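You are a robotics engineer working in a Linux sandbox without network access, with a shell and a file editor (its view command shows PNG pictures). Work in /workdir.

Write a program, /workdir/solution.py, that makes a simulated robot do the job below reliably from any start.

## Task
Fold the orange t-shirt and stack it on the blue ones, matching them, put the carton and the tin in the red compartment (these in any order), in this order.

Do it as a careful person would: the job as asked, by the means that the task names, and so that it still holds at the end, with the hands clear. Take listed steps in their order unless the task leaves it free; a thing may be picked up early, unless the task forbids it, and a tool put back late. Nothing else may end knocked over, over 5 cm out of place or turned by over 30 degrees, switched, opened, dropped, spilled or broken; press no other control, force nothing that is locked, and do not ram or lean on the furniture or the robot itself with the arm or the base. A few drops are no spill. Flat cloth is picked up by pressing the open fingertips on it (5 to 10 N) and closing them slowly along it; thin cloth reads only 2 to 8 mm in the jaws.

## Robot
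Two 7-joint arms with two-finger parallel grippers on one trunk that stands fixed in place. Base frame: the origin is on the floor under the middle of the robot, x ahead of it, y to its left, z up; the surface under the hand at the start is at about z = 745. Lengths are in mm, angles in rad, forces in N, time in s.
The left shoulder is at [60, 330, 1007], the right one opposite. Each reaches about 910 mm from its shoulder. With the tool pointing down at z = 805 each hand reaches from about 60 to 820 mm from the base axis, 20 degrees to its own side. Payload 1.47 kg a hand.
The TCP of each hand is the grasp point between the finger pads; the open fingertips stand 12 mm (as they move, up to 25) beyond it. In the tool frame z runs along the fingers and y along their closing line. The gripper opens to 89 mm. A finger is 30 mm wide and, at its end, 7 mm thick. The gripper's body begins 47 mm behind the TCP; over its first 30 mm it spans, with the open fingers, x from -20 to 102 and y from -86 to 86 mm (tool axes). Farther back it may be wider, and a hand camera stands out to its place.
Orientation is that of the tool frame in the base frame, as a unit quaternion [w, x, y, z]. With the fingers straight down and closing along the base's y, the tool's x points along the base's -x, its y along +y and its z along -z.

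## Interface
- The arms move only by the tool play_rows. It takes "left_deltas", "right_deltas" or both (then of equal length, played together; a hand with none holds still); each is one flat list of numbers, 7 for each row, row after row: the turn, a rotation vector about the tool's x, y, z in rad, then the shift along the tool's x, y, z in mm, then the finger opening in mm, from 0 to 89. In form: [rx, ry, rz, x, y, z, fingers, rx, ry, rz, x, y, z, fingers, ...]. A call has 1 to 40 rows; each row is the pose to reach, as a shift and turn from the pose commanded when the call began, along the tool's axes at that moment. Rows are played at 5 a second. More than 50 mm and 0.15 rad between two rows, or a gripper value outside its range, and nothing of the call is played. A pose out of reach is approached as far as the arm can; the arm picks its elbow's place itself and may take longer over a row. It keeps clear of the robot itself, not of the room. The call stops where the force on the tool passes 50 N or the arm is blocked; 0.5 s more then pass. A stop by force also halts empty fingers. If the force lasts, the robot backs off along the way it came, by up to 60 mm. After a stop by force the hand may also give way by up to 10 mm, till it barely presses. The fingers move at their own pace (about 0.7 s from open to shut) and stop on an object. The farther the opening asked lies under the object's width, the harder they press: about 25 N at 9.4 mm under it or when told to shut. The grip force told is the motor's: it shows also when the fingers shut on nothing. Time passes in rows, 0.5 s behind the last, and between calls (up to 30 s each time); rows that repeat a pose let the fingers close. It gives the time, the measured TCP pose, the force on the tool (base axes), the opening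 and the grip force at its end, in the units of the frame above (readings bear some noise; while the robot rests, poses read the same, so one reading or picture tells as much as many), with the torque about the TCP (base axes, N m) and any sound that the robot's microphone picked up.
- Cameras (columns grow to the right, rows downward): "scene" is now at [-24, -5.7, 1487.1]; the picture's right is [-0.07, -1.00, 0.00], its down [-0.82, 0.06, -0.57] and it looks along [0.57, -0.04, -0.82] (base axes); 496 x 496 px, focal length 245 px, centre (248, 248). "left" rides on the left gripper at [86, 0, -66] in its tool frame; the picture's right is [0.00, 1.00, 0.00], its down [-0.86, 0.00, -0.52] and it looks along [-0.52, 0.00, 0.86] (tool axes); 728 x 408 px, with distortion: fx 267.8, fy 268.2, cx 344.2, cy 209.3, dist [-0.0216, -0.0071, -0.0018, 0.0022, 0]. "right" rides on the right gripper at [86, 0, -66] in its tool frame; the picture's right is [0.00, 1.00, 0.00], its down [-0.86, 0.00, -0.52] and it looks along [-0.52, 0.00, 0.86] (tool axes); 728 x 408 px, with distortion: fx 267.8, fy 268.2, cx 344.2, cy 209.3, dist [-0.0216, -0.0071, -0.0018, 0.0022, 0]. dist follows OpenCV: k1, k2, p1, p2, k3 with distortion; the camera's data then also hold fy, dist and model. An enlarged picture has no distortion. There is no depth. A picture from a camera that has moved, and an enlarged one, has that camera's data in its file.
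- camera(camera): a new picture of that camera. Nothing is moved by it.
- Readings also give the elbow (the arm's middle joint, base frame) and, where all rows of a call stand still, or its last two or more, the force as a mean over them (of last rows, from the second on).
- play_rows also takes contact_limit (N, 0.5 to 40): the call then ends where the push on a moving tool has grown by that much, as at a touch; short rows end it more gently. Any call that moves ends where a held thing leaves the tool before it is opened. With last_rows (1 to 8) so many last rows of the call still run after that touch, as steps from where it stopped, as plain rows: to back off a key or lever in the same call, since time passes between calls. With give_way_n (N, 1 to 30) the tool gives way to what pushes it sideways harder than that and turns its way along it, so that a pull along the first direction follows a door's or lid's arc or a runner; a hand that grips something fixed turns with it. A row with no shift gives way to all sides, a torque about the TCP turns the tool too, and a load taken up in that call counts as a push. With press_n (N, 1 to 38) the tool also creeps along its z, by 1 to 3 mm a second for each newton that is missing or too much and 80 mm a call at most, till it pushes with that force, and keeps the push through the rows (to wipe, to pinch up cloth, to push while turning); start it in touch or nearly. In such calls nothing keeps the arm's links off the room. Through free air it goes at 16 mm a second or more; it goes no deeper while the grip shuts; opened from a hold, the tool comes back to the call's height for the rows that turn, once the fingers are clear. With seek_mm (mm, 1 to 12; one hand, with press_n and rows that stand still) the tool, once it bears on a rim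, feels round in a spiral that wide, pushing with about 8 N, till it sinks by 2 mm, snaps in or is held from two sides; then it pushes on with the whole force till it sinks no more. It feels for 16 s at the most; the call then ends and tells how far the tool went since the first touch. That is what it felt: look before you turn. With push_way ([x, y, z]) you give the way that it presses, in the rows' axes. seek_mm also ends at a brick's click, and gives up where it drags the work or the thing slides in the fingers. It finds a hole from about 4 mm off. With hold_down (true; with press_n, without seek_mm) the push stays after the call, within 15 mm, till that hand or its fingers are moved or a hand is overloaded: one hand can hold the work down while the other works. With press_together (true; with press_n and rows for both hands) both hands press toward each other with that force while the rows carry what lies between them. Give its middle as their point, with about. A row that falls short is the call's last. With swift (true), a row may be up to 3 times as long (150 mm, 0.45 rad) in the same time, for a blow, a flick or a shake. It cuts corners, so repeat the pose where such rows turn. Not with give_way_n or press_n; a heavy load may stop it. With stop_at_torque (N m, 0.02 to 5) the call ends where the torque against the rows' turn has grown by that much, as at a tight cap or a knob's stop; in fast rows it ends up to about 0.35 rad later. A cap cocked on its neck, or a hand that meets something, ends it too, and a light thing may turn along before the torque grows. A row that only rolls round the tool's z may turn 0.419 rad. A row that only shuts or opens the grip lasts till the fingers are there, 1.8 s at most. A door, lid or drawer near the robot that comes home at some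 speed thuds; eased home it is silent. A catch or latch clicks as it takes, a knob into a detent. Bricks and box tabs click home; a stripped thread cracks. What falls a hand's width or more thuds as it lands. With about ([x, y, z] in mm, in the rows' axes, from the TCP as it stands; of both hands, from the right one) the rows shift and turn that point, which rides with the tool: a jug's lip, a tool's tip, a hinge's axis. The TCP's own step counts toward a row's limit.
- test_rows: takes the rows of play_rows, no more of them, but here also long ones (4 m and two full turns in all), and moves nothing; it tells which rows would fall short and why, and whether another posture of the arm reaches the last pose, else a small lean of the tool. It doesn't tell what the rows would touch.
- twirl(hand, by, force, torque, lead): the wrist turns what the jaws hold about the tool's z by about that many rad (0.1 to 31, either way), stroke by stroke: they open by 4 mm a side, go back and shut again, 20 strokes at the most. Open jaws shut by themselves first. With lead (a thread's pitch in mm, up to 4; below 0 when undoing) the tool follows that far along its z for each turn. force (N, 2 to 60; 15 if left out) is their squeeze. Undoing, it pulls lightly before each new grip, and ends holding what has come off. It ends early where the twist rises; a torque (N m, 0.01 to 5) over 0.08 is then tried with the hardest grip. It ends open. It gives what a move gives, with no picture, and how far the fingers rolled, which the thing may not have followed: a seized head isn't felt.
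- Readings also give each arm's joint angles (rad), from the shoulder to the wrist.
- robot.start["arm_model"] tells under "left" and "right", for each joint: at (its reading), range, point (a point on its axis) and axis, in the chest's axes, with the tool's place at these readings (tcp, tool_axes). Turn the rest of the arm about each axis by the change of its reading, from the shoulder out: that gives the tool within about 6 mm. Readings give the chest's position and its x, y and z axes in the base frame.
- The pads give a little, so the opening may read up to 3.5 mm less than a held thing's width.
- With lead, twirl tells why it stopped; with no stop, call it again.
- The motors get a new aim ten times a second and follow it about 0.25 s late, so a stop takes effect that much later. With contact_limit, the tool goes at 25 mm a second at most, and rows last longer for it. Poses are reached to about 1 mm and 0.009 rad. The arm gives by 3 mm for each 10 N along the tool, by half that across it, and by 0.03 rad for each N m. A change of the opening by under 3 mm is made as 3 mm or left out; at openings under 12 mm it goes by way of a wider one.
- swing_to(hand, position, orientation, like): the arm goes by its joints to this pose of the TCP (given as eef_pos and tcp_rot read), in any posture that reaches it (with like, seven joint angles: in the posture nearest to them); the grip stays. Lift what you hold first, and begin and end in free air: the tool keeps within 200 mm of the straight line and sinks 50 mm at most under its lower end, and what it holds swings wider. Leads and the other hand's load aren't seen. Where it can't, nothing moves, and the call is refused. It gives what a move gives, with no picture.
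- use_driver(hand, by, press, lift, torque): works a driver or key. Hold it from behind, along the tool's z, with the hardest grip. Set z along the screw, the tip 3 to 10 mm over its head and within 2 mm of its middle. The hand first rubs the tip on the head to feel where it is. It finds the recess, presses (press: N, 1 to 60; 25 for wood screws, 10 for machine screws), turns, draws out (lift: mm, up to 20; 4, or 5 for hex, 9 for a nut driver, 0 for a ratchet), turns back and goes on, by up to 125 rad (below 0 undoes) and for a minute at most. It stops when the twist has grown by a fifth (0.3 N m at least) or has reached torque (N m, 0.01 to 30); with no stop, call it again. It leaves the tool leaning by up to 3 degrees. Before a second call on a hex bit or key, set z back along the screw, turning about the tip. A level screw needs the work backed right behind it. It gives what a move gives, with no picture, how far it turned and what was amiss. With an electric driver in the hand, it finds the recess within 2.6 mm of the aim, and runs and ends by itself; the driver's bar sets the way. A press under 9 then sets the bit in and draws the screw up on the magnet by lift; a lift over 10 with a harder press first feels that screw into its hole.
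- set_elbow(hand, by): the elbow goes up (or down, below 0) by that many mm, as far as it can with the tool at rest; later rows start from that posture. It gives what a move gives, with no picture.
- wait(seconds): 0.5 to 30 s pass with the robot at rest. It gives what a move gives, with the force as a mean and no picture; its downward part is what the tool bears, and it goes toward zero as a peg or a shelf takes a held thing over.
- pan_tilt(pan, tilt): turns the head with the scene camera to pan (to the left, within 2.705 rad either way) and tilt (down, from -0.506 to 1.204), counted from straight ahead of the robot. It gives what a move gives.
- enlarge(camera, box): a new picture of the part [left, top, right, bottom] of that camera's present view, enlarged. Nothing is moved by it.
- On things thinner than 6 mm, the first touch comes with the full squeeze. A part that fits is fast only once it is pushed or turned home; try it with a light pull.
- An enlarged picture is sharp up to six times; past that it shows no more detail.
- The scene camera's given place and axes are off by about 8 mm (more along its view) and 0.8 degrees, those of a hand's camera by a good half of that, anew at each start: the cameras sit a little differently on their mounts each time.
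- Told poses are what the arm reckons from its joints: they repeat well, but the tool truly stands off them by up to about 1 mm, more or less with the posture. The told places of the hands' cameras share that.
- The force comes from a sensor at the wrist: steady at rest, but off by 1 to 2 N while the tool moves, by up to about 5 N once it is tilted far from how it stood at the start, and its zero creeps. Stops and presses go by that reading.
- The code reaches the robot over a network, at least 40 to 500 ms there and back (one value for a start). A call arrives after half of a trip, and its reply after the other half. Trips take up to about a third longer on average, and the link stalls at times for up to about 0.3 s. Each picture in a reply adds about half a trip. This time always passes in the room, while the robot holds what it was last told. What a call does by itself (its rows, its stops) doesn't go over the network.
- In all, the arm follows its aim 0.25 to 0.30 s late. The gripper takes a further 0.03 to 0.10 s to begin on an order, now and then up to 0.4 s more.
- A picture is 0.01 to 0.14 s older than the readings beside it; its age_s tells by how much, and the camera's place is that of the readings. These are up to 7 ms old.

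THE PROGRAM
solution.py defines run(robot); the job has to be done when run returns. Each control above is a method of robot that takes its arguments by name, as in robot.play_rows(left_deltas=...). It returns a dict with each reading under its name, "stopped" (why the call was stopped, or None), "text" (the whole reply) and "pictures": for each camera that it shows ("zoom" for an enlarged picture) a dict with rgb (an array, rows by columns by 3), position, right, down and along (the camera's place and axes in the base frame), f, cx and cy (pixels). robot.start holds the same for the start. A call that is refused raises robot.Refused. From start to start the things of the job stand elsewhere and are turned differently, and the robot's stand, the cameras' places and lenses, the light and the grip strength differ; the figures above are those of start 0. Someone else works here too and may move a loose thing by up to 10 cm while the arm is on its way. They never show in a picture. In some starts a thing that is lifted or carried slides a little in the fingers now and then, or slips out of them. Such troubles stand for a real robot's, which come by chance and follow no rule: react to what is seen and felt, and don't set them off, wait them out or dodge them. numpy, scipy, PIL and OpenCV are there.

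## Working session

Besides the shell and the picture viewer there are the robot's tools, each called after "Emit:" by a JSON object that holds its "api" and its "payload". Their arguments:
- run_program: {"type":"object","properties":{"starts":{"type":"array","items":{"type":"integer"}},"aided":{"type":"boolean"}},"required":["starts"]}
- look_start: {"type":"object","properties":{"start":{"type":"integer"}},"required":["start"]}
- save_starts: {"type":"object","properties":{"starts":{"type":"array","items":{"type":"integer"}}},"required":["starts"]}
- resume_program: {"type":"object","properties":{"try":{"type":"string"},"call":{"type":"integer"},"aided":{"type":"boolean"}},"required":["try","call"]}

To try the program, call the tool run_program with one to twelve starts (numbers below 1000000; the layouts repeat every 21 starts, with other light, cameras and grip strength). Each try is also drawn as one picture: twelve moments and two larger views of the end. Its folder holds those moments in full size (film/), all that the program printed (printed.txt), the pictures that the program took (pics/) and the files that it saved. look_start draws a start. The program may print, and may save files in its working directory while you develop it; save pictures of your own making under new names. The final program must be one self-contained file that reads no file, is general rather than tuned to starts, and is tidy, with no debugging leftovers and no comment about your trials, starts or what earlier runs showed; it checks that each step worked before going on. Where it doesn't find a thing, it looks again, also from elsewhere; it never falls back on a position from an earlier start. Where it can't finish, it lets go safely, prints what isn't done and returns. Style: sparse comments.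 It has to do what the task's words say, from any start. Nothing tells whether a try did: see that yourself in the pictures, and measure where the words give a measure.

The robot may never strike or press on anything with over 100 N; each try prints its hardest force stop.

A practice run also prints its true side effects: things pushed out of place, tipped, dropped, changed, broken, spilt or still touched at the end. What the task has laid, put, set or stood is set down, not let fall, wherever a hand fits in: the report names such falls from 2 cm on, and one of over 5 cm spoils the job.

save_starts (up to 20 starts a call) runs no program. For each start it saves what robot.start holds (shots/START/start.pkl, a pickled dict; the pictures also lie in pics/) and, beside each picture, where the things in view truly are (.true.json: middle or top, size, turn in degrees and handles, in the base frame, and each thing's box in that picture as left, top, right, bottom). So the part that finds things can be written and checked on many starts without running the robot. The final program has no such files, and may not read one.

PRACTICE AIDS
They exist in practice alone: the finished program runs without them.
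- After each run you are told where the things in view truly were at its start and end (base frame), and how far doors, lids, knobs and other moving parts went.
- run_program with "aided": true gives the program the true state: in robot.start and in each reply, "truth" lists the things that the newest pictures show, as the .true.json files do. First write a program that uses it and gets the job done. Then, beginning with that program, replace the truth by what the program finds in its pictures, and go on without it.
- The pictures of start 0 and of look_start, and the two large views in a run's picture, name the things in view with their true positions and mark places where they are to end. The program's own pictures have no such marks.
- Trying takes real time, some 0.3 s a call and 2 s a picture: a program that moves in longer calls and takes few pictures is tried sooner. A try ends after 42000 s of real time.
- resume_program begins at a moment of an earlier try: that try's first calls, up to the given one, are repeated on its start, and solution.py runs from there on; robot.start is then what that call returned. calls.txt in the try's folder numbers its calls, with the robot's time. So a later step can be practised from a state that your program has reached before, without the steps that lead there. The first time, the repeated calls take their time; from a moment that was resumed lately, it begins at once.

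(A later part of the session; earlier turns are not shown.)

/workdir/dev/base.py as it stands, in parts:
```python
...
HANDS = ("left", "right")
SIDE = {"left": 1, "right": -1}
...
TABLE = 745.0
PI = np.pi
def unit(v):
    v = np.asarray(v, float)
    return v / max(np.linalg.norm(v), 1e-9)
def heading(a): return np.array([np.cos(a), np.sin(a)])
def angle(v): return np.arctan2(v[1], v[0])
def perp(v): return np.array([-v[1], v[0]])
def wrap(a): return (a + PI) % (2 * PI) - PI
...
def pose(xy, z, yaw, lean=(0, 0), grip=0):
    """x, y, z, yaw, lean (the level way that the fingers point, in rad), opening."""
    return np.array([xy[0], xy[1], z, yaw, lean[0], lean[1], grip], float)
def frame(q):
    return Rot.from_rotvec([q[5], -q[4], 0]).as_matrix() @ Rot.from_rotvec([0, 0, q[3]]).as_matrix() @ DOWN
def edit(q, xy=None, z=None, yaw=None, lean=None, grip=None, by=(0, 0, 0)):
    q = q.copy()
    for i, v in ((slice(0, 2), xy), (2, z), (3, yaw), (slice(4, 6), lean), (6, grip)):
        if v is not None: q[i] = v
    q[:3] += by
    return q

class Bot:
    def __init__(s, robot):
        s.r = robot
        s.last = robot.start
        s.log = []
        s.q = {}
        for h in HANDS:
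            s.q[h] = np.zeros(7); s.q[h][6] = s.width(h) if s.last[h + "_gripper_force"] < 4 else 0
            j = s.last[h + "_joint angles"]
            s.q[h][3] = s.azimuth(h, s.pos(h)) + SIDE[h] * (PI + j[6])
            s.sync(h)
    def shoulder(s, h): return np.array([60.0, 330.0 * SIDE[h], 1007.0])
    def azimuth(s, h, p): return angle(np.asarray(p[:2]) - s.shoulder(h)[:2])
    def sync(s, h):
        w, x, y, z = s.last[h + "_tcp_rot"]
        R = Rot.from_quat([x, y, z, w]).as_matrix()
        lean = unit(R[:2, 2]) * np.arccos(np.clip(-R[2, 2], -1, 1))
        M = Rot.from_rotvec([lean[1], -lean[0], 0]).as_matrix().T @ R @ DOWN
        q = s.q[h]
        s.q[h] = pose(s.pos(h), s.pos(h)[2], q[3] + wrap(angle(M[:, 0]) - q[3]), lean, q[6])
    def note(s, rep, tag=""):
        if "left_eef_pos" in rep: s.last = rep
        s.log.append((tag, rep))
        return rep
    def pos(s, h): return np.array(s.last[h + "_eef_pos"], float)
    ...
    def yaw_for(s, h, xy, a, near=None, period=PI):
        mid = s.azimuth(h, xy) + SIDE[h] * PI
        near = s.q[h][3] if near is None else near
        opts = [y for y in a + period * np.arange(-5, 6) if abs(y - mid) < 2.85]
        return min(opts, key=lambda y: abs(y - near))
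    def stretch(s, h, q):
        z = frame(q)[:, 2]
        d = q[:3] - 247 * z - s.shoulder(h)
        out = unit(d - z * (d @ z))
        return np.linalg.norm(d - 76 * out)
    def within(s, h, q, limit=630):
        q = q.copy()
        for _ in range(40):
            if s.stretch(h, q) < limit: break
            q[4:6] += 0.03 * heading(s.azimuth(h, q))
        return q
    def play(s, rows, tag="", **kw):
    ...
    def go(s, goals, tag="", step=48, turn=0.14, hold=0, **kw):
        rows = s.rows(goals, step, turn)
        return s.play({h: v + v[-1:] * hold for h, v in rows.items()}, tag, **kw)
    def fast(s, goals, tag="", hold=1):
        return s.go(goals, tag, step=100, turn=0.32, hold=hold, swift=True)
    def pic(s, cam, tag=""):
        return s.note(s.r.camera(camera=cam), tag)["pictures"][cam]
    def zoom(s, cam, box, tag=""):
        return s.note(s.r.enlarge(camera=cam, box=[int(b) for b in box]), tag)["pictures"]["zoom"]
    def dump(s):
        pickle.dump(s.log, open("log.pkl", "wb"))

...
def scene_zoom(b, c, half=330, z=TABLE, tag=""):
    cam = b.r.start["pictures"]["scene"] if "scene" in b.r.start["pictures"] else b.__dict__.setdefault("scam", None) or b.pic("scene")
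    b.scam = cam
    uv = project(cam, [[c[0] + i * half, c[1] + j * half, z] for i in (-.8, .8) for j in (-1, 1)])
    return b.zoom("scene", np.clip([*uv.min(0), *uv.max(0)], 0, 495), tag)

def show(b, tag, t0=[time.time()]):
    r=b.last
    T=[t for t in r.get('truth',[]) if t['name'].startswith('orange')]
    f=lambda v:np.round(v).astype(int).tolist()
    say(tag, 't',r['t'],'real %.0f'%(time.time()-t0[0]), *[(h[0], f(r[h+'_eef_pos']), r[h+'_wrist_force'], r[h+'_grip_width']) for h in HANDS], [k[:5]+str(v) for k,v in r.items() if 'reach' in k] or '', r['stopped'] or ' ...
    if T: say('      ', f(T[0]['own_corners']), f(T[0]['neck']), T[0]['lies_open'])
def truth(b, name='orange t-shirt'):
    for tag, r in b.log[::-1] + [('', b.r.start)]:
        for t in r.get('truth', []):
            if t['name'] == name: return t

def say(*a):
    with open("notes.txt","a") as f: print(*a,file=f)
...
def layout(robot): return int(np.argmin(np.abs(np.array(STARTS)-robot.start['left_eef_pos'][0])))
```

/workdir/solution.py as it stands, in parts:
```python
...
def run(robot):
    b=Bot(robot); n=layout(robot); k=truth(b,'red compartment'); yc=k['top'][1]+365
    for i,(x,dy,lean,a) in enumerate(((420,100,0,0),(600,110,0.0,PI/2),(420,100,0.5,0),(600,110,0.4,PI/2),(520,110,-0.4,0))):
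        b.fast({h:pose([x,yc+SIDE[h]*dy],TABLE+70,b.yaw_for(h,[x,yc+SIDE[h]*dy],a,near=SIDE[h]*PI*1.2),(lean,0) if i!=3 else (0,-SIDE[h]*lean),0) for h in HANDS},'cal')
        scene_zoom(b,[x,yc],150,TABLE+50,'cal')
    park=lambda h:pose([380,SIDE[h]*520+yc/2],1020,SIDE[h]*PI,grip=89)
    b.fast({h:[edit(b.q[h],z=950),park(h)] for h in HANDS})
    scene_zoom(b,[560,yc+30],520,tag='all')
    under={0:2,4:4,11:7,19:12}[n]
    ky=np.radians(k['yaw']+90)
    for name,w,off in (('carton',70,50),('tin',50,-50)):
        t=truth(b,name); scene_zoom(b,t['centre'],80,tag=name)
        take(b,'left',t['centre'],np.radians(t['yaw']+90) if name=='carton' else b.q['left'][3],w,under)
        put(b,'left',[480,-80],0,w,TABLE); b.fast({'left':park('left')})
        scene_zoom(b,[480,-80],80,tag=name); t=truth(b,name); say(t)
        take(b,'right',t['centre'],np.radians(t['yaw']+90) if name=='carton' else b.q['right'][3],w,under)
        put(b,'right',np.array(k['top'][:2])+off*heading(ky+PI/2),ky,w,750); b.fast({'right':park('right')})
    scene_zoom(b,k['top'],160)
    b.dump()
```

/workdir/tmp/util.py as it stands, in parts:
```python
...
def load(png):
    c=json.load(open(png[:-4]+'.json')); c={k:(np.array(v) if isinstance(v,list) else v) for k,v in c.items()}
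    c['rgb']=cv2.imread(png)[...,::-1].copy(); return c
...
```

```bash
cd /workdir; cat > dev/e6.py <<'E'
def posture(b,h,q):
    z=frame(q)[:,2]; d=q[:3]-247*z-b.shoulder(h); d=d-76*unit(d-z*(d@z))
    az=angle(d); r=min(np.linalg.norm(d),645)
    j4=PI+0.4-np.arccos((297.7**2+351.2**2-r*r)/(2*297.7*351.2))
    j2=np.arctan2(np.hypot(*d[:2]),d[2])-np.arccos((297.7**2+r*r-351.2**2)/(2*297.7*r))-0.177
    return [float(x) for x in (-SIDE[h]*az,j2,0,j4,0,PI-j2-j4-q[4:6]@heading(az),SIDE[h]*(q[3]-az)-PI)]
def swing(b,h,q):
    x,y,z,w=Rot.from_matrix(frame(q)).as_quat()
    try:
        b.note(b.r.swing_to(hand=h,position=[float(v) for v in q[:3]],orientation=[float(v) for v in (w,x,y,z)],like=posture(b,h,q)))
        b.q[h]=edit(q,grip=b.q[h][6]); show(b,'swing')
        say('   j',b.last[h+'_joint angles'],np.round(posture(b,h,q),2).tolist())
        if np.linalg.norm(b.pos(h)-q[:3])>8: b.sync(h)
    except b.r.Refused as e:
        say('REFUSED',h,q,e); b.fast({h:q},'rows instead')
def at(b,h,xy,height,yaw,lean=(0,0),grip=0):
    q=pose(xy,0,yaw,lean,grip)
    for _ in range(40):
        q[:3]=np.array([xy[0],xy[1],TABLE+height])-25*frame(q)[:,2]
        if b.stretch(h,q)<628: break
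        q[4:6]+=0.03*heading(b.azimuth(h,q))
    return q
def tip(b,h): return b.q[h][:3]+25*frame(b.q[h])[:,2]
def park(b,hands=HANDS):
    for h in hands:
        xy=[540,560] if h=='left' else [540,max(-560,b.tray[1]-60)]
        swing(b,h,pose(xy,1010,b.yaw_for(h,xy,b.q[h][3],period=2*PI) if abs(b.q[h][3]-SIDE[h]*PI)<2 else SIDE[h]*PI))
def pinch(b,spots,w,thick=6,shift=None):
    for h,(xy,yaw) in spots.items(): swing(b,h,edit(at(b,h,xy,170,yaw),grip=w))
    low={h:at(b,h,xy,0,yaw,grip=w) for h,(xy,yaw) in spots.items()}
    low={h:edit(q,by=(0,0,thick+2+15*np.linalg.norm(q[4:6]))) for h,q in low.items()}
    b.go({h:[edit(q,by=(0,0,25)),q] for h,q in low.items()},'near',step=[48,14])
    rows={}
    for h in spots:
        s=np.zeros(3); s[:2]=0 if shift is None else shift[h]
        rows[h]=[b.q[h]]*3+([edit(b.q[h],grip=w*(1-t),by=s*t) for t in (.25,.5,.75,1,1)] if shift else [edit(b.q[h],grip=g) for g in (w/2,0)])
    b.play(rows,'closed',press_n=7)
def release(b,hands,w=36,back=70):
    goals={}
    for h in hands:
        q=edit(b.q[h],grip=w); up=edit(q,by=-back*frame(q)[:,2])
        goals[h]=[q,edit(q,by=-15*frame(q)[:,2]),up,b.within(h,edit(up,z=TABLE+190))]
    b.go(goals,'let go',step=[48,15,30,48])
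def look(b,tag):
    park(b); scene_zoom(b,[b.edge+270,b.yc+20],330,tag=tag); show(b,'LOOK '+tag)
def closing(b,h,xy,d,near): return b.yaw_for(h,xy,angle(d)+PI/2,near=near)
def fold_path(b,h,p,d,r,slack,lean,n=7,end_h=12):
    """tip at p, r from the fold line, moving along d."""
    yaw=b.q[h][3]; r2=r-slack; out=[]
    for f in np.linspace(0,1,n+1)[1:]:
        ph=PI*f; rr=r+(r2-r)*f
        out.append(at(b,h,p+d*(r-rr*np.cos(ph)),6+(end_h-6)*f+0.72*rr*np.sin(ph),yaw,-d*lean*f))
    return out
def corners(b):
    s=truth(b); return [np.array(p[:2]) for p in s['own_corners']],np.array(s['centre'][:2]),np.array(s['neck'][:2])
def run(robot):
    b=Bot(robot); b.dumped=0
    try: main(b,layout(robot))
    finally: b.dump()
def main(b,n):
    v=n%12; W=(36,26)[v%2]; LEAN=(0.15,0.6)[v//2%2]; say('variant',v,W,LEAN)
    k=truth(b,'red compartment'); ky=np.radians(k['yaw']+90); b.tray=np.array(k['top'][:2])-134*heading(ky); yc=b.yc=b.tray[1]+375; edge=b.edge=b.tray[0]-205
    for x,dy in ((380,110),(640,110)):
        b.fast({h:pose([x,yc+SIDE[h]*dy],TABLE+(75 if x<500 else 150),b.q[h][3],(-0.35,0) if x<500 else (-.1,0),0) for h in HANDS},'cal',hold=2); scene_zoom(b,[x,yc],150,TABLE+50,'cal')
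    b.fast({h:pose([480,yc+SIDE[h]*170],1000,b.q[h][3],grip=40) for h in HANDS})
    look(b,'heap'); b.zoom('scene',[60,120,460,400],'all')
    C,c,neck=corners(b); d=unit(C[2]-c); A=C[2]-d*(22,8,14)[v%3]
    pinch(b,{'left':(A,b.yaw_for('left',A,angle(d),near=PI*.8))},36,10)
    q=b.q['left']; e=[edge+290,yc-120]
    b.go({'left':[edit(q,z=850),at(b,'left',e,80,q[3]),at(b,'left',e,20,q[3])]},'drag',step=42); release(b,['left'])
    look(b,'dragged')
    C,c,neck=corners(b); spots={}; D={}
    for h,i in (('right',2),('left',3)):
        D[h]=unit(C[i]-c); P=C[i]-D[h]*(22 if v<6 else 10); spots[h]=(P,b.yaw_for(h,P,angle(D[h]),near=SIDE[h]*PI*1.4))
    pinch(b,spots,36,8)
    rot=0.45; ax=heading(rot+PI/2); dr=-heading(rot); half=max(180,np.linalg.norm(spots['left'][0]-spots['right'][0])/2)
    yaw={h:b.yaw_for(h,[500,yc+SIDE[h]*200],rot+PI/2) for h in HANDS}
    end=np.array([edge+135,yc-5]); Q=lambda back,z:{h:at(b,h,end-dr*back+SIDE[h]*half*ax,z,yaw[h]) for h in HANDS}
    b.go({h:[b.within(h,edit(b.q[h],z=850)),Q(270,390)[h]] for h in HANDS},'lift',step=42,hold=1)
    h0=half; half=245; b.go(Q(270,390),'stretch',step=4,contact_limit=3)
    half=np.linalg.norm(tip(b,'left')-tip(b,'right'))/2-6; say('half',h0,half)
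    if v%4<2: b.fast({h:[Q(270,390)[h],Q(230,340)[h],Q(300,390)[h],Q(230,340)[h],Q(280,390)[h]] for h in HANDS},'shake',hold=3)
    scene_zoom(b,[edge+380,yc+60],300,950,tag='hang')
    b.go({h:[Q(bk,z)[h] for bk,z in ((270,330),(210,200),(110,80),(0,14))] for h in HANDS},'lay',step=38); release(b,HANDS)
    look(b,'laid')
    pair=(0,3)
    for turn in range(2 if v>=8 else 1):
        C,c,neck=corners(b); H,S=C[pair[0]],C[pair[1]]
        hands=('left','right') if not (v>=8 and turn==0) else ('left','right')
        if turn==0 and v>=8: H,S=C[0],C[3]
        line=unit(H-S); inward=perp(line)*np.sign(perp(line)@(c-H)); P={'left':H-line*12+inward*12,'right':S+line*6+inward*8}
        say('side length',np.linalg.norm(H-S))
        spots={h:(P[h],closing(b,h,P[h],inward,angle(line)-PI/2+(PI*1.5 if h=='left' else -PI*1.5))) for h in HANDS}
        pinch(b,spots,W,8)
        # hold line: cuff hand leads by 92 of 300
        half=143; tilt=-0.31; ax=heading(PI/2+tilt); dr=-heading(-0.16)
        yaw={h:b.q[h][3]+wrap(PI/2+tilt-angle(line)) for h in HANDS}
        end=np.array([edge+50+46-92,yc+55]); Q=lambda back,z:{h:at(b,h,end-dr*back+SIDE[h]*half*ax,z,yaw[h]) for h in HANDS}
        b.go({h:[b.within(h,edit(b.q[h],z=880)),Q(380,465)[h]] for h in HANDS},'lift',step=42,hold=3)
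        scene_zoom(b,[edge+380,yc],300,980,tag='hang2')
        b.go({h:[Q(bk,z)[h] for bk,z in ((380,400),(310,240),(170,90),(40,20),(0,12))] for h in HANDS},'lay',step=38)
        b.zoom('scene',[100,130,400,400],'held')
        break
    d=np.array([1.,0]); r={'left':133-90-W/2,'right':226-90-W/2}
    b.go({h:fold_path(b,h,tip(b,h)[:2],d,r[h],4,LEAN) for h in HANDS},'fold1',step=40)
    b.zoom('scene',[100,130,400,400],'f1held'); release(b,HANDS,W+4)
    look(b,'fold1')
    C,c,neck=corners(b); H,S=C[1],C[2]; vv=heading(angle(H-S)-0.31); d=perp(vv)
    P={'left':H-vv*12+d*12,'right':S+vv*6+d*8}; say('far side',np.linalg.norm(H-S),np.degrees(angle(vv)))
    pinch(b,{h:(P[h],closing(b,h,P[h],d,SIDE[h]*PI*1.5)) for h in HANDS},W,5,shift={h:d*W/2 for h in HANDS})
    b.go({h:fold_path(b,h,tip(b,h)[:2],d,r[h],4,LEAN,end_h=16) for h in HANDS},'fold2',step=40); release(b,HANDS,W+4)
    look(b,'fold2')
    C,c,neck=corners(b); M=(C[0]+C[1])/2; d=unit(neck-M); L=np.linalg.norm(neck-M); say('length',L)
    P=M+d*14; h='right'; wide=v//4%2==1
    pinch(b,{h:(P,closing(b,h,P,perp(d) if wide else d,-PI))},76 if wide else W,8,shift=None if wide else {h:d*W/2})
    b.go({h:fold_path(b,h,tip(b,h)[:2],d,168,10,min(LEAN,.4),n=9,end_h=24)},'half',step=40); release(b,[h],70 if wide else W+4)
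    look(b,'half')
    E=M+d*195; inset=(12,30,20)[v%3]; P=E+d*inset; say('inset',inset)
    pinch(b,{h:(P,closing(b,h,P,d,-PI*1.5))},44,16)
    yaw=b.q[h][3]+wrap(ky-angle(d)+0); say('yaw',b.q[h][3],yaw)
    pile=np.array(truth(b,'red compartment')['top'][:2])-180*heading(ky); f=heading(ky)
    end=pile-f*88
    b.go({h:[at(b,h,P+d*50,120,b.q[h][3]),at(b,h,P+d*140,290,b.q[h][3]),at(b,h,end+f*225,300,yaw)]},'carry',step=40,hold=3)
    b.pic('scene','hang3')
    b.go({h:[at(b,h,end+f*bk,47+z,yaw,f*l) for bk,z,l in ((215,205,0),(170,130,.1),(90,60,.25),(0,20,.4))]},'onto',step=30)
    release(b,[h],44)
    swing(b,h,pose(pile+f*30,1060,b.yaw_for(h,pile,-PI,period=2*PI),f*-0.0,89)); b.go({h:edit(b.q[h],grip=89,lean=(.3,0))}); b.zoom('right',[144,0,544,400],'top')
    swing(b,h,pose([520,yc+50],1000,-PI)); scene_zoom(b,pile,190,790,'end')
E
cat > dev/mock.py <<'E'
import pickle,json,sys,numpy as np,copy
from scipy.spatial.transform import Rotation as Rot
class Mock:
    class Refused(Exception): pass
    def __init__(s,n,hook=None):
        s.start=pickle.load(open(f'/workdir/shots/{n}/start.pkl','rb')); s.st={k:v for k,v in s.start.items() if k!='pictures'}
        T={}
        for c in ('scene','left','right'):
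            for t in json.load(open(f'/workdir/shots/{n}/pics/000_{c}.true.json'))['things']: T[t['name']]=t
        s.start['truth']=s.st['truth']=list(T.values())
    def rep(s,pics={}): return dict(copy.deepcopy(s.st),pictures=pics)
    def play_rows(s,left_deltas=None,right_deltas=None,swift=False,**kw):
        for h,d in (('left',left_deltas),('right',right_deltas)):
            if d is None: continue
            d=np.reshape(d,(-1,7)); assert 1<=len(d)<=40 and np.isfinite(d).all()
            P=np.vstack([np.zeros(7),d]); k=3 if swift else 1
            assert np.linalg.norm(np.diff(P[:,3:6],axis=0),axis=1).max()<=50*k,('step',np.linalg.norm(np.diff(P[:,3:6],axis=0),axis=1))
            R=Rot.from_rotvec(P[:,:3]); assert (R[1:]*R[:-1].inv()).magnitude().max()<=0.15*k,'turn'
            w,x,y,z=s.st[h+'_tcp_rot']; R0=Rot.from_quat([x,y,z,w])
            s.st[h+'_eef_pos']=list(np.array(s.st[h+'_eef_pos'])+R0.apply(d[-1,3:6])); x,y,z,w=(R0*R[-1]).as_quat(); s.st[h+'_tcp_rot']=[w,x,y,z]
            s.st[h+'_grip_width']=max(4.0,d[-1,6])
        s.st['t']=round(s.st['t']+0.2*len(left_deltas or right_deltas)/7+.7,1)
        return s.rep()
    def swing_to(s,hand,position,orientation,like):
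        s.st[hand+'_eef_pos']=position; s.st[hand+'_tcp_rot']=orientation; s.st[hand+'_joint angles']=like
        assert abs(like[6])<3.05,like
        return s.rep()
    def camera(s,camera): return s.rep({camera:s.start['pictures'][camera]})
    def enlarge(s,camera,box): return s.rep({'zoom':s.start['pictures'][camera]})
    def wait(s,seconds): return s.rep()
E
cat dev/base.py dev/e6.py > solution.py; cd tmp; cat > dry.py <<'E'
import sys,os; sys.path[:0]=['/workdir','/workdir/dev']
from mock import Mock; import solution
for n in range(12):
    if os.path.exists('notes.txt'): os.remove('notes.txt')
    m=Mock(n)
    try: solution.run(m); print(n,m.st['t'])
    except AssertionError as e: print(n,'assert',e)
E
python3 dry.py
```

```text
0 92.2
1 91.8
2 96.2
3 88.9
4 91.0
5 87.8
6 86.7
7 92.8
8 90.6
9 98.9
10 92.4
11 92.6
```

```bash
cd /workdir; ls; cat dev/base.py; cat dev/e6.py
```

```text
dev
pics
runs
shots
solution.py
start0
tmp
import numpy as np, cv2, pickle, time
from scipy.spatial.transform import Rotation as Rot

HANDS = ("left", "right")
SIDE = {"left": 1, "right": -1}
DOWN = np.diag([-1.0, 1.0, -1.0])
TABLE = 745.0
PI = np.pi

def unit(v):
    v = np.asarray(v, float)
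    return v / max(np.linalg.norm(v), 1e-9)
def heading(a): return np.array([np.cos(a), np.sin(a)])
def angle(v): return np.arctan2(v[1], v[0])
def perp(v): return np.array([-v[1], v[0]])
def wrap(a): return (a + PI) % (2 * PI) - PI
def tip_reach(w): return np.interp(w, [0, 25, 40, 55, 70, 89], [24.7, 25, 24.1, 21.8, 18.3, 12])

def pose(xy, z, yaw, lean=(0, 0), grip=0):
    """x, y, z, yaw, lean (the level way that the fingers point, in rad), opening."""
    return np.array([xy[0], xy[1], z, yaw, lean[0], lean[1], grip], float)
def frame(q):
    return Rot.from_rotvec([q[5], -q[4], 0]).as_matrix() @ Rot.from_rotvec([0, 0, q[3]]).as_matrix() @ DOWN
def edit(q, xy=None, z=None, yaw=None, lean=None, grip=None, by=(0, 0, 0)):
    q = q.copy()
    for i, v in ((slice(0, 2), xy), (2, z), (3, yaw), (slice(4, 6), lean), (6, grip)):
        if v is not None: q[i] = v
    q[:3] += by
    return q

class Bot:
    def __init__(s, robot):
        s.r = robot
        s.last = robot.start
        s.log = []
        s.q = {}
        for h in HANDS:
            s.q[h] = np.zeros(7); s.q[h][6] = s.width(h) if s.last[h + "_gripper_force"] < 4 else 0
            j = s.last[h + "_joint angles"]
            s.q[h][3] = s.azimuth(h, s.pos(h)) + SIDE[h] * (PI + j[6])
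            s.sync(h)
    def shoulder(s, h): return np.array([60.0, 330.0 * SIDE[h], 1007.0])
    def azimuth(s, h, p): return angle(np.asarray(p[:2]) - s.shoulder(h)[:2])
    def sync(s, h):
        w, x, y, z = s.last[h + "_tcp_rot"]
        R = Rot.from_quat([x, y, z, w]).as_matrix()
        lean = unit(R[:2, 2]) * np.arccos(np.clip(-R[2, 2], -1, 1))
        M = Rot.from_rotvec([lean[1], -lean[0], 0]).as_matrix().T @ R @ DOWN
        q = s.q[h]
        s.q[h] = pose(s.pos(h), s.pos(h)[2], q[3] + wrap(angle(M[:, 0]) - q[3]), lean, q[6])
    def note(s, rep, tag=""):
        if "left_eef_pos" in rep: s.last = rep
        s.log.append((tag, rep))
        return rep
    def pos(s, h): return np.array(s.last[h + "_eef_pos"], float)
    def force(s, h): return np.array(s.last[h + "_wrist_force"], float)
    def width(s, h): return s.last[h + "_grip_width"]
    def yaw_for(s, h, xy, a, near=None, period=PI):
        mid = s.azimuth(h, xy) + SIDE[h] * PI
        near = s.q[h][3] if near is None else near
        opts = [y for y in a + period * np.arange(-5, 6) if abs(y - mid) < 2.85]
        return min(opts, key=lambda y: abs(y - near))
    def stretch(s, h, q):
        z = frame(q)[:, 2]
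        d = q[:3] - 247 * z - s.shoulder(h)
        out = unit(d - z * (d @ z))
        return np.linalg.norm(d - 76 * out)
    def within(s, h, q, limit=630):
        q = q.copy()
        for _ in range(40):
            if s.stretch(h, q) < limit: break
            q[4:6] += 0.03 * heading(s.azimuth(h, q))
        return q
    def play(s, rows, tag="", **kw):
        n = max(len(v) for v in rows.values())
        for a in range(0, n, 40):
            args = {}
            for h, v in rows.items():
                p0, R0 = s.q[h][:3], frame(s.q[h])
                flat = []
                for i in range(a, min(n, a + 40)):
                    q = v[min(i, len(v) - 1)]
                    flat += [*Rot.from_matrix(R0.T @ frame(q)).as_rotvec(), *(R0.T @ (q[:3] - p0)), np.clip(q[6], 0, 89)]
                args[h + "_deltas"] = [float(x) for x in flat]
                s.q[h] = q.copy()
            rep = s.note(s.r.play_rows(**args, **kw), tag)
            for h in rows:
                short = any(k.startswith(h + " hand out of reach") for k in rep)
                if rep["stopped"] or short or "press_n" in kw or np.linalg.norm(s.pos(h) - s.q[h][:3]) > 9: s.sync(h)
            if tag: show(s, tag)
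            if rep["stopped"]: break
        return rep
    def rows(s, goals, step=48, turn=0.14, start=None):
        goals = {h: g if isinstance(g, list) else [g] for h, g in goals.items()}
        cur = {h: (start or s.q)[h] for h in goals}
        rows = {h: [] for h in goals}
        for k in range(max(len(g) for g in goals.values())):
            nxt = {h: g[min(k, len(g) - 1)] for h, g in goals.items()}
            d = {h: nxt[h] - cur[h] for h in goals}
            st = step[k] if isinstance(step, (list, tuple)) else step
            n = max(1, *[int(np.ceil(max(np.linalg.norm(v[:3]) / st, (abs(v[3]) + np.linalg.norm(v[4:6])) / turn))) for v in d.values()])
            for h in goals:
                rows[h] += [edit(cur[h] + d[h] * i / n, grip=nxt[h][6]) for i in range(1, n + 1)]
            cur = nxt
        return rows
    def go(s, goals, tag="", step=48, turn=0.14, hold=0, **kw):
        rows = s.rows(goals, step, turn)
        return s.play({h: v + v[-1:] * hold for h, v in rows.items()}, tag, **kw)
    def fast(s, goals, tag="", hold=1):
        return s.go(goals, tag, step=100, turn=0.32, hold=hold, swift=True)
    def pic(s, cam, tag=""):
        return s.note(s.r.camera(camera=cam), tag)["pictures"][cam]
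    def zoom(s, cam, box, tag=""):
        return s.note(s.r.enlarge(camera=cam, box=[int(b) for b in box]), tag)["pictures"]["zoom"]
    def dump(s):
        pickle.dump(s.log, open("log.pkl", "wb"))

def project(cam, P):
    d = np.asarray(P, float) - cam["position"]
    z = d @ cam["along"]
    return np.stack([cam["cx"] + cam["f"] * (d @ cam["right"]) / z, cam["cy"] + cam["f"] * (d @ cam["down"]) / z], -1)

def scene_zoom(b, c, half=330, z=TABLE, tag=""):
    cam = b.r.start["pictures"]["scene"] if "scene" in b.r.start["pictures"] else b.__dict__.setdefault("scam", None) or b.pic("scene")
    b.scam = cam
    uv = project(cam, [[c[0] + i * half, c[1] + j * half, z] for i in (-.8, .8) for j in (-1, 1)])
    return b.zoom("scene", np.clip([*uv.min(0), *uv.max(0)], 0, 495), tag)

def show(b, tag, t0=[time.time()]):
    r=b.last
    T=[t for t in r.get('truth',[]) if t['name'].startswith('orange')]
    f=lambda v:np.round(v).astype(int).tolist()
    say(tag, 't',r['t'],'real %.0f'%(time.time()-t0[0]), *[(h[0], f(r[h+'_eef_pos']), r[h+'_wrist_force'], r[h+'_grip_width']) for h in HANDS], [k[:5]+str(v) for k,v in r.items() if 'reach' in k] or '', r['stopped'] or '')
    if T: say('      ', f(T[0]['own_corners']), f(T[0]['neck']), T[0]['lies_open'])
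def truth(b, name='orange t-shirt'):
    for tag, r in b.log[::-1] + [('', b.r.start)]:
        for t in r.get('truth', []):
            if t['name'] == name: return t

def say(*a):
    with open("notes.txt","a") as f: print(*a,file=f)
STARTS=[382.6,365.1,377.0,363.6,406.8,456.4,397.0,383.5,423.6,360.3,443.0,469.1,354.7,380.4,387.5,422.5,421.4,380.0,403.6,439.1]
def layout(robot): return int(np.argmin(np.abs(np.array(STARTS)-robot.start['left_eef_pos'][0])))
def posture(b,h,q):
    z=frame(q)[:,2]; d=q[:3]-247*z-b.shoulder(h); d=d-76*unit(d-z*(d@z))
    az=angle(d); r=min(np.linalg.norm(d),645)
    j4=PI+0.4-np.arccos((297.7**2+351.2**2-r*r)/(2*297.7*351.2))
    j2=np.arctan2(np.hypot(*d[:2]),d[2])-np.arccos((297.7**2+r*r-351.2**2)/(2*297.7*r))-0.177
    return [float(x) for x in (-SIDE[h]*az,j2,0,j4,0,PI-j2-j4-q[4:6]@heading(az),SIDE[h]*(q[3]-az)-PI)]
def swing(b,h,q):
    x,y,z,w=Rot.from_matrix(frame(q)).as_quat()
    try:
        b.note(b.r.swing_to(hand=h,position=[float(v) for v in q[:3]],orientation=[float(v) for v in (w,x,y,z)],like=posture(b,h,q)))
        b.q[h]=edit(q,grip=b.q[h][6]); show(b,'swing')
        say('   j',b.last[h+'_joint angles'],np.round(posture(b,h,q),2).tolist())
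        if np.linalg.norm(b.pos(h)-q[:3])>8: b.sync(h)
    except b.r.Refused as e:
        say('REFUSED',h,q,e); b.fast({h:q},'rows instead')
def at(b,h,xy,height,yaw,lean=(0,0),grip=0):
    q=pose(xy,0,yaw,lean,grip)
    for _ in range(40):
        q[:3]=np.array([xy[0],xy[1],TABLE+height])-25*frame(q)[:,2]
        if b.stretch(h,q)<628: break
        q[4:6]+=0.03*heading(b.azimuth(h,q))
    return q
def tip(b,h): return b.q[h][:3]+25*frame(b.q[h])[:,2]
def park(b,hands=HANDS):
    for h in hands:
        xy=[540,560] if h=='left' else [540,max(-560,b.tray[1]-60)]
        swing(b,h,pose(xy,1010,b.yaw_for(h,xy,b.q[h][3],period=2*PI) if abs(b.q[h][3]-SIDE[h]*PI)<2 else SIDE[h]*PI))
def pinch(b,spots,w,thick=6,shift=None):
    for h,(xy,yaw) in spots.items(): swing(b,h,edit(at(b,h,xy,170,yaw),grip=w))
    low={h:at(b,h,xy,0,yaw,grip=w) for h,(xy,yaw) in spots.items()}
    low={h:edit(q,by=(0,0,thick+2+15*np.linalg.norm(q[4:6]))) for h,q in low.items()}
    b.go({h:[edit(q,by=(0,0,25)),q] for h,q in low.items()},'near',step=[48,14])
    rows={}
    for h in spots:
        s=np.zeros(3); s[:2]=0 if shift is None else shift[h]
        rows[h]=[b.q[h]]*3+([edit(b.q[h],grip=w*(1-t),by=s*t) for t in (.25,.5,.75,1,1)] if shift else [edit(b.q[h],grip=g) for g in (w/2,0)])
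    b.play(rows,'closed',press_n=7)
def release(b,hands,w=36,back=70):
    goals={}
    for h in hands:
        q=edit(b.q[h],grip=w); up=edit(q,by=-back*frame(q)[:,2])
        goals[h]=[q,edit(q,by=-15*frame(q)[:,2]),up,b.within(h,edit(up,z=TABLE+190))]
    b.go(goals,'let go',step=[48,15,30,48])
def look(b,tag):
    park(b); scene_zoom(b,[b.edge+270,b.yc+20],330,tag=tag); show(b,'LOOK '+tag)
def closing(b,h,xy,d,near): return b.yaw_for(h,xy,angle(d)+PI/2,near=near)
def fold_path(b,h,p,d,r,slack,lean,n=7,end_h=12):
    """tip at p, r from the fold line, moving along d."""
    yaw=b.q[h][3]; r2=r-slack; out=[]
    for f in np.linspace(0,1,n+1)[1:]:
        ph=PI*f; rr=r+(r2-r)*f
        out.append(at(b,h,p+d*(r-rr*np.cos(ph)),6+(end_h-6)*f+0.72*rr*np.sin(ph),yaw,-d*lean*f))
    return out
def corners(b):
    s=truth(b); return [np.array(p[:2]) for p in s['own_corners']],np.array(s['centre'][:2]),np.array(s['neck'][:2])
def run(robot):
    b=Bot(robot); b.dumped=0
    try: main(b,layout(robot))
    finally: b.dump()
def main(b,n):
    v=n%12; W=(36,26)[v%2]; LEAN=(0.15,0.6)[v//2%2]; say('variant',v,W,LEAN)
    k=truth(b,'red compartment'); ky=np.radians(k['yaw']+90); b.tray=np.array(k['top'][:2])-134*heading(ky); yc=b.yc=b.tray[1]+375; edge=b.edge=b.tray[0]-205
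    for x,dy in ((380,110),(640,110)):
        b.fast({h:pose([x,yc+SIDE[h]*dy],TABLE+(75 if x<500 else 150),b.q[h][3],(-0.35,0) if x<500 else (-.1,0),0) for h in HANDS},'cal',hold=2); scene_zoom(b,[x,yc],150,TABLE+50,'cal')
    b.fast({h:pose([480,yc+SIDE[h]*170],1000,b.q[h][3],grip=40) for h in HANDS})
    look(b,'heap'); b.zoom('scene',[60,120,460,400],'all')
    C,c,neck=corners(b); d=unit(C[2]-c); A=C[2]-d*(22,8,14)[v%3]
    pinch(b,{'left':(A,b.yaw_for('left',A,angle(d),near=PI*.8))},36,10)
    q=b.q['left']; e=[edge+290,yc-120]
    b.go({'left':[edit(q,z=850),at(b,'left',e,80,q[3]),at(b,'left',e,20,q[3])]},'drag',step=42); release(b,['left'])
    look(b,'dragged')
    C,c,neck=corners(b); spots={}; D={}
    for h,i in (('right',2),('left',3)):
        D[h]=unit(C[i]-c); P=C[i]-D[h]*(22 if v<6 else 10); spots[h]=(P,b.yaw_for(h,P,angle(D[h]),near=SIDE[h]*PI*1.4))
    pinch(b,spots,36,8)
    rot=0.45; ax=heading(rot+PI/2); dr=-heading(rot); half=max(180,np.linalg.norm(spots['left'][0]-spots['right'][0])/2)
    yaw={h:b.yaw_for(h,[500,yc+SIDE[h]*200],rot+PI/2) for h in HANDS}
    end=np.array([edge+135,yc-5]); Q=lambda back,z:{h:at(b,h,end-dr*back+SIDE[h]*half*ax,z,yaw[h]) for h in HANDS}
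    b.go({h:[b.within(h,edit(b.q[h],z=850)),Q(270,390)[h]] for h in HANDS},'lift',step=42,hold=1)
    h0=half; half=245; b.go(Q(270,390),'stretch',step=4,contact_limit=3)
    half=np.linalg.norm(tip(b,'left')-tip(b,'right'))/2-6; say('half',h0,half)
    if v%4<2: b.fast({h:[Q(270,390)[h],Q(230,340)[h],Q(300,390)[h],Q(230,340)[h],Q(280,390)[h]] for h in HANDS},'shake',hold=3)
    scene_zoom(b,[edge+380,yc+60],300,950,tag='hang')
    b.go({h:[Q(bk,z)[h] for bk,z in ((270,330),(210,200),(110,80),(0,14))] for h in HANDS},'lay',step=38); release(b,HANDS)
    look(b,'laid')
    pair=(0,3)
    for turn in range(2 if v>=8 else 1):
        C,c,neck=corners(b); H,S=C[pair[0]],C[pair[1]]
        hands=('left','right') if not (v>=8 and turn==0) else ('left','right')
        if turn==0 and v>=8: H,S=C[0],C[3]
        line=unit(H-S); inward=perp(line)*np.sign(perp(line)@(c-H)); P={'left':H-line*12+inward*12,'right':S+line*6+inward*8}
        say('side length',np.linalg.norm(H-S))
        spots={h:(P[h],closing(b,h,P[h],inward,angle(line)-PI/2+(PI*1.5 if h=='left' else -PI*1.5))) for h in HANDS}
        pinch(b,spots,W,8)
        # hold line: cuff hand leads by 92 of 300
        half=143; tilt=-0.31; ax=heading(PI/2+tilt); dr=-heading(-0.16)
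        yaw={h:b.q[h][3]+wrap(PI/2+tilt-angle(line)) for h in HANDS}
        end=np.array([edge+50+46-92,yc+55]); Q=lambda back,z:{h:at(b,h,end-dr*back+SIDE[h]*half*ax,z,yaw[h]) for h in HANDS}
        b.go({h:[b.within(h,edit(b.q[h],z=880)),Q(380,465)[h]] for h in HANDS},'lift',step=42,hold=3)
        scene_zoom(b,[edge+380,yc],300,980,tag='hang2')
        b.go({h:[Q(bk,z)[h] for bk,z in ((380,400),(310,240),(170,90),(40,20),(0,12))] for h in HANDS},'lay',step=38)
        b.zoom('scene',[100,130,400,400],'held')
        break
    d=np.array([1.,0]); r={'left':133-90-W/2,'right':226-90-W/2}
    b.go({h:fold_path(b,h,tip(b,h)[:2],d,r[h],4,LEAN) for h in HANDS},'fold1',step=40)
    b.zoom('scene',[100,130,400,400],'f1held'); release(b,HANDS,W+4)
    look(b,'fold1')
    C,c,neck=corners(b); H,S=C[1],C[2]; vv=heading(angle(H-S)-0.31); d=perp(vv)
    P={'left':H-vv*12+d*12,'right':S+vv*6+d*8}; say('far side',np.linalg.norm(H-S),np.degrees(angle(vv)))
    pinch(b,{h:(P[h],closing(b,h,P[h],d,SIDE[h]*PI*1.5)) for h in HANDS},W,5,shift={h:d*W/2 for h in HANDS})
    b.go({h:fold_path(b,h,tip(b,h)[:2],d,r[h],4,LEAN,end_h=16) for h in HANDS},'fold2',step=40); release(b,HANDS,W+4)
    look(b,'fold2')
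    C,c,neck=corners(b); M=(C[0]+C[1])/2; d=unit(neck-M); L=np.linalg.norm(neck-M); say('length',L)
    P=M+d*14; h='right'; wide=v//4%2==1
    pinch(b,{h:(P,closing(b,h,P,perp(d) if wide else d,-PI))},76 if wide else W,8,shift=None if wide else {h:d*W/2})
    b.go({h:fold_path(b,h,tip(b,h)[:2],d,168,10,min(LEAN,.4),n=9,end_h=24)},'half',step=40); release(b,[h],70 if wide else W+4)
    look(b,'half')
    E=M+d*195; inset=(12,30,20)[v%3]; P=E+d*inset; say('inset',inset)
    pinch(b,{h:(P,closing(b,h,P,d,-PI*1.5))},44,16)
    yaw=b.q[h][3]+wrap(ky-angle(d)+0); say('yaw',b.q[h][3],yaw)
    pile=np.array(truth(b,'red compartment')['top'][:2])-180*heading(ky); f=heading(ky)
    end=pile-f*88
    b.go({h:[at(b,h,P+d*50,120,b.q[h][3]),at(b,h,P+d*140,290,b.q[h][3]),at(b,h,end+f*225,300,yaw)]},'carry',step=40,hold=3)
    b.pic('scene','hang3')
    b.go({h:[at(b,h,end+f*bk,47+z,yaw,f*l) for bk,z,l in ((215,205,0),(170,130,.1),(90,60,.25),(0,20,.4))]},'onto',step=30)
    release(b,[h],44)
    swing(b,h,pose(pile+f*30,1060,b.yaw_for(h,pile,-PI,period=2*PI),f*-0.0,89)); b.go({h:edit(b.q[h],grip=89,lean=(.3,0))}); b.zoom('right',[144,0,544,400],'top')
    swing(b,h,pose([520,yc+50],1000,-PI)); scene_zoom(b,pile,190,790,'end')
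```

```bash
cd /workdir; cat tmp/util.py; cat tmp/mont.py; cat dev/mock.py; ls runs
```

```text
import sys,pickle,json,glob,numpy as np,cv2
def load(png):
    c=json.load(open(png[:-4]+'.json')); c={k:(np.array(v) if isinstance(v,list) else v) for k,v in c.items()}
    c['rgb']=cv2.imread(png)[...,::-1].copy(); return c
def proj(cam,P):
    d=np.asarray(P,float)-cam['position']; z=d@cam['along']; x=d@cam['right']/z; y=d@cam['down']/z
    if cam.get('dist') is not None:
        k1,k2,p1,p2,k3=cam['dist']; r=x*x+y*y; s=1+r*(k1+r*(k2+r*k3)); x,y=x*s+2*p1*x*y+p2*(r+2*x*x),y*s+p1*(r+2*y*y)+2*p2*x*y
    return np.stack([cam['cx']+cam['f']*x,cam['cy']+cam.get('fy',cam['f'])*y],-1)
def rect(cam,c,hx=300,hy=300,z=748,s=1.0,grid=0):
    X,Y=np.meshgrid(c[0]+hx-np.arange(int(2*hx*s))/s,c[1]+hy-np.arange(int(2*hy*s))/s,indexing='ij')
    uv=proj(cam,np.stack([X,Y,0*X+z],-1)).astype(np.float32)
    im=cv2.remap(cam['rgb'],uv[...,0],uv[...,1],cv2.INTER_LINEAR)
    if grid:
        for x in range(-2000,2000,grid):
            r=int((c[0]+hx-x)*s); k=int((c[1]+hy-x)*s)
            if 0<=r<im.shape[0]: im[r,::3]=(0,255,255); cv2.putText(im,str(x),(0,r),0,.35,(0,0,0),1)
            if 0<=k<im.shape[1]: im[::3,k]=(0,255,255); cv2.putText(im,str(x),(k,10),0,.35,(0,0,0),1)
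    return im
def tile(ims,cols,out,labels=None):
    rows=[]
    ims=[np.ascontiguousarray(i) for i in ims]
    for i,l in zip(ims,labels or []): cv2.putText(i,str(l),(4,24),0,0.55,(0,255,0),2)
    for r in range(0,len(ims),cols):
        h=max(i.shape[0] for i in ims[r:r+cols])
        rows.append(np.hstack([np.pad(i,((0,h-i.shape[0]),(0,2),(0,0))) for i in ims[r:r+cols]]))
    W=max(r.shape[1] for r in rows)
    cv2.imwrite(out,np.vstack([np.pad(r,((0,2),(0,W-r.shape[1]),(0,0))) for r in rows])[...,::-1])
import sys,cv2,numpy as np
out=sys.argv[1]; cols=int(sys.argv[2]); ims=[]
for f in sys.argv[3:]:
    im=cv2.imread(f); cv2.putText(im,'/'.join(f.split('/')[-3::2]),(4,16),0,0.5,(0,255,0),1); ims.append(im)
H=max(i.shape[0] for i in ims); rows=[]
for r in range(0,len(ims),cols):
    h=max(i.shape[0] for i in ims[r:r+cols])
    rows.append(np.hstack([np.pad(i,((0,h-i.shape[0]),(0,2),(0,0))) for i in ims[r:r+cols]]))
W=max(r.shape[1] for r in rows)
cv2.imwrite(out,np.vstack([np.pad(r,((0,2),(0,W-r.shape[1]),(0,0))) for r in rows]))
import pickle,json,sys,numpy as np,copy
from scipy.spatial.transform import Rotation as Rot
class Mock:
    class Refused(Exception): pass
    def __init__(s,n,hook=None):
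        s.start=pickle.load(open(f'/workdir/shots/{n}/start.pkl','rb')); s.st={k:v for k,v in s.start.items() if k!='pictures'}
        T={}
        for c in ('scene','left','right'):
            for t in json.load(open(f'/workdir/shots/{n}/pics/000_{c}.true.json'))['things']: T[t['name']]=t
        s.start['truth']=s.st['truth']=list(T.values())
    def rep(s,pics={}): return dict(copy.deepcopy(s.st),pictures=pics)
    def play_rows(s,left_deltas=None,right_deltas=None,swift=False,**kw):
        for h,d in (('left',left_deltas),('right',right_deltas)):
            if d is None: continue
            d=np.reshape(d,(-1,7)); assert 1<=len(d)<=40 and np.isfinite(d).all()
            P=np.vstack([np.zeros(7),d]); k=3 if swift else 1
            assert np.linalg.norm(np.diff(P[:,3:6],axis=0),axis=1).max()<=50*k,('step',np.linalg.norm(np.diff(P[:,3:6],axis=0),axis=1))
            R=Rot.from_rotvec(P[:,:3]); assert (R[1:]*R[:-1].inv()).magnitude().max()<=0.15*k,'turn'
            w,x,y,z=s.st[h+'_tcp_rot']; R0=Rot.from_quat([x,y,z,w])
            s.st[h+'_eef_pos']=list(np.array(s.st[h+'_eef_pos'])+R0.apply(d[-1,3:6])); x,y,z,w=(R0*R[-1]).as_quat(); s.st[h+'_tcp_rot']=[w,x,y,z]
            s.st[h+'_grip_width']=max(4.0,d[-1,6])
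        s.st['t']=round(s.st['t']+0.2*len(left_deltas or right_deltas)/7+.7,1)
        return s.rep()
    def swing_to(s,hand,position,orientation,like):
        s.st[hand+'_eef_pos']=position; s.st[hand+'_tcp_rot']=orientation; s.st[hand+'_joint angles']=like
        assert abs(like[6])<3.05,like
        return s.rep()
    def camera(s,camera): return s.rep({camera:s.start['pictures'][camera]})
    def enlarge(s,camera,box): return s.rep({'zoom':s.start['pictures'][camera]})
    def wait(s,seconds): return s.rep()
002_start1
003_start0
004_start0
005_start0
005_start2
005_start3
006_start0
006_start1
006_start2
006_start3
006_start4
006_start5
007_start0
007_start11
007_start19
007_start4
```

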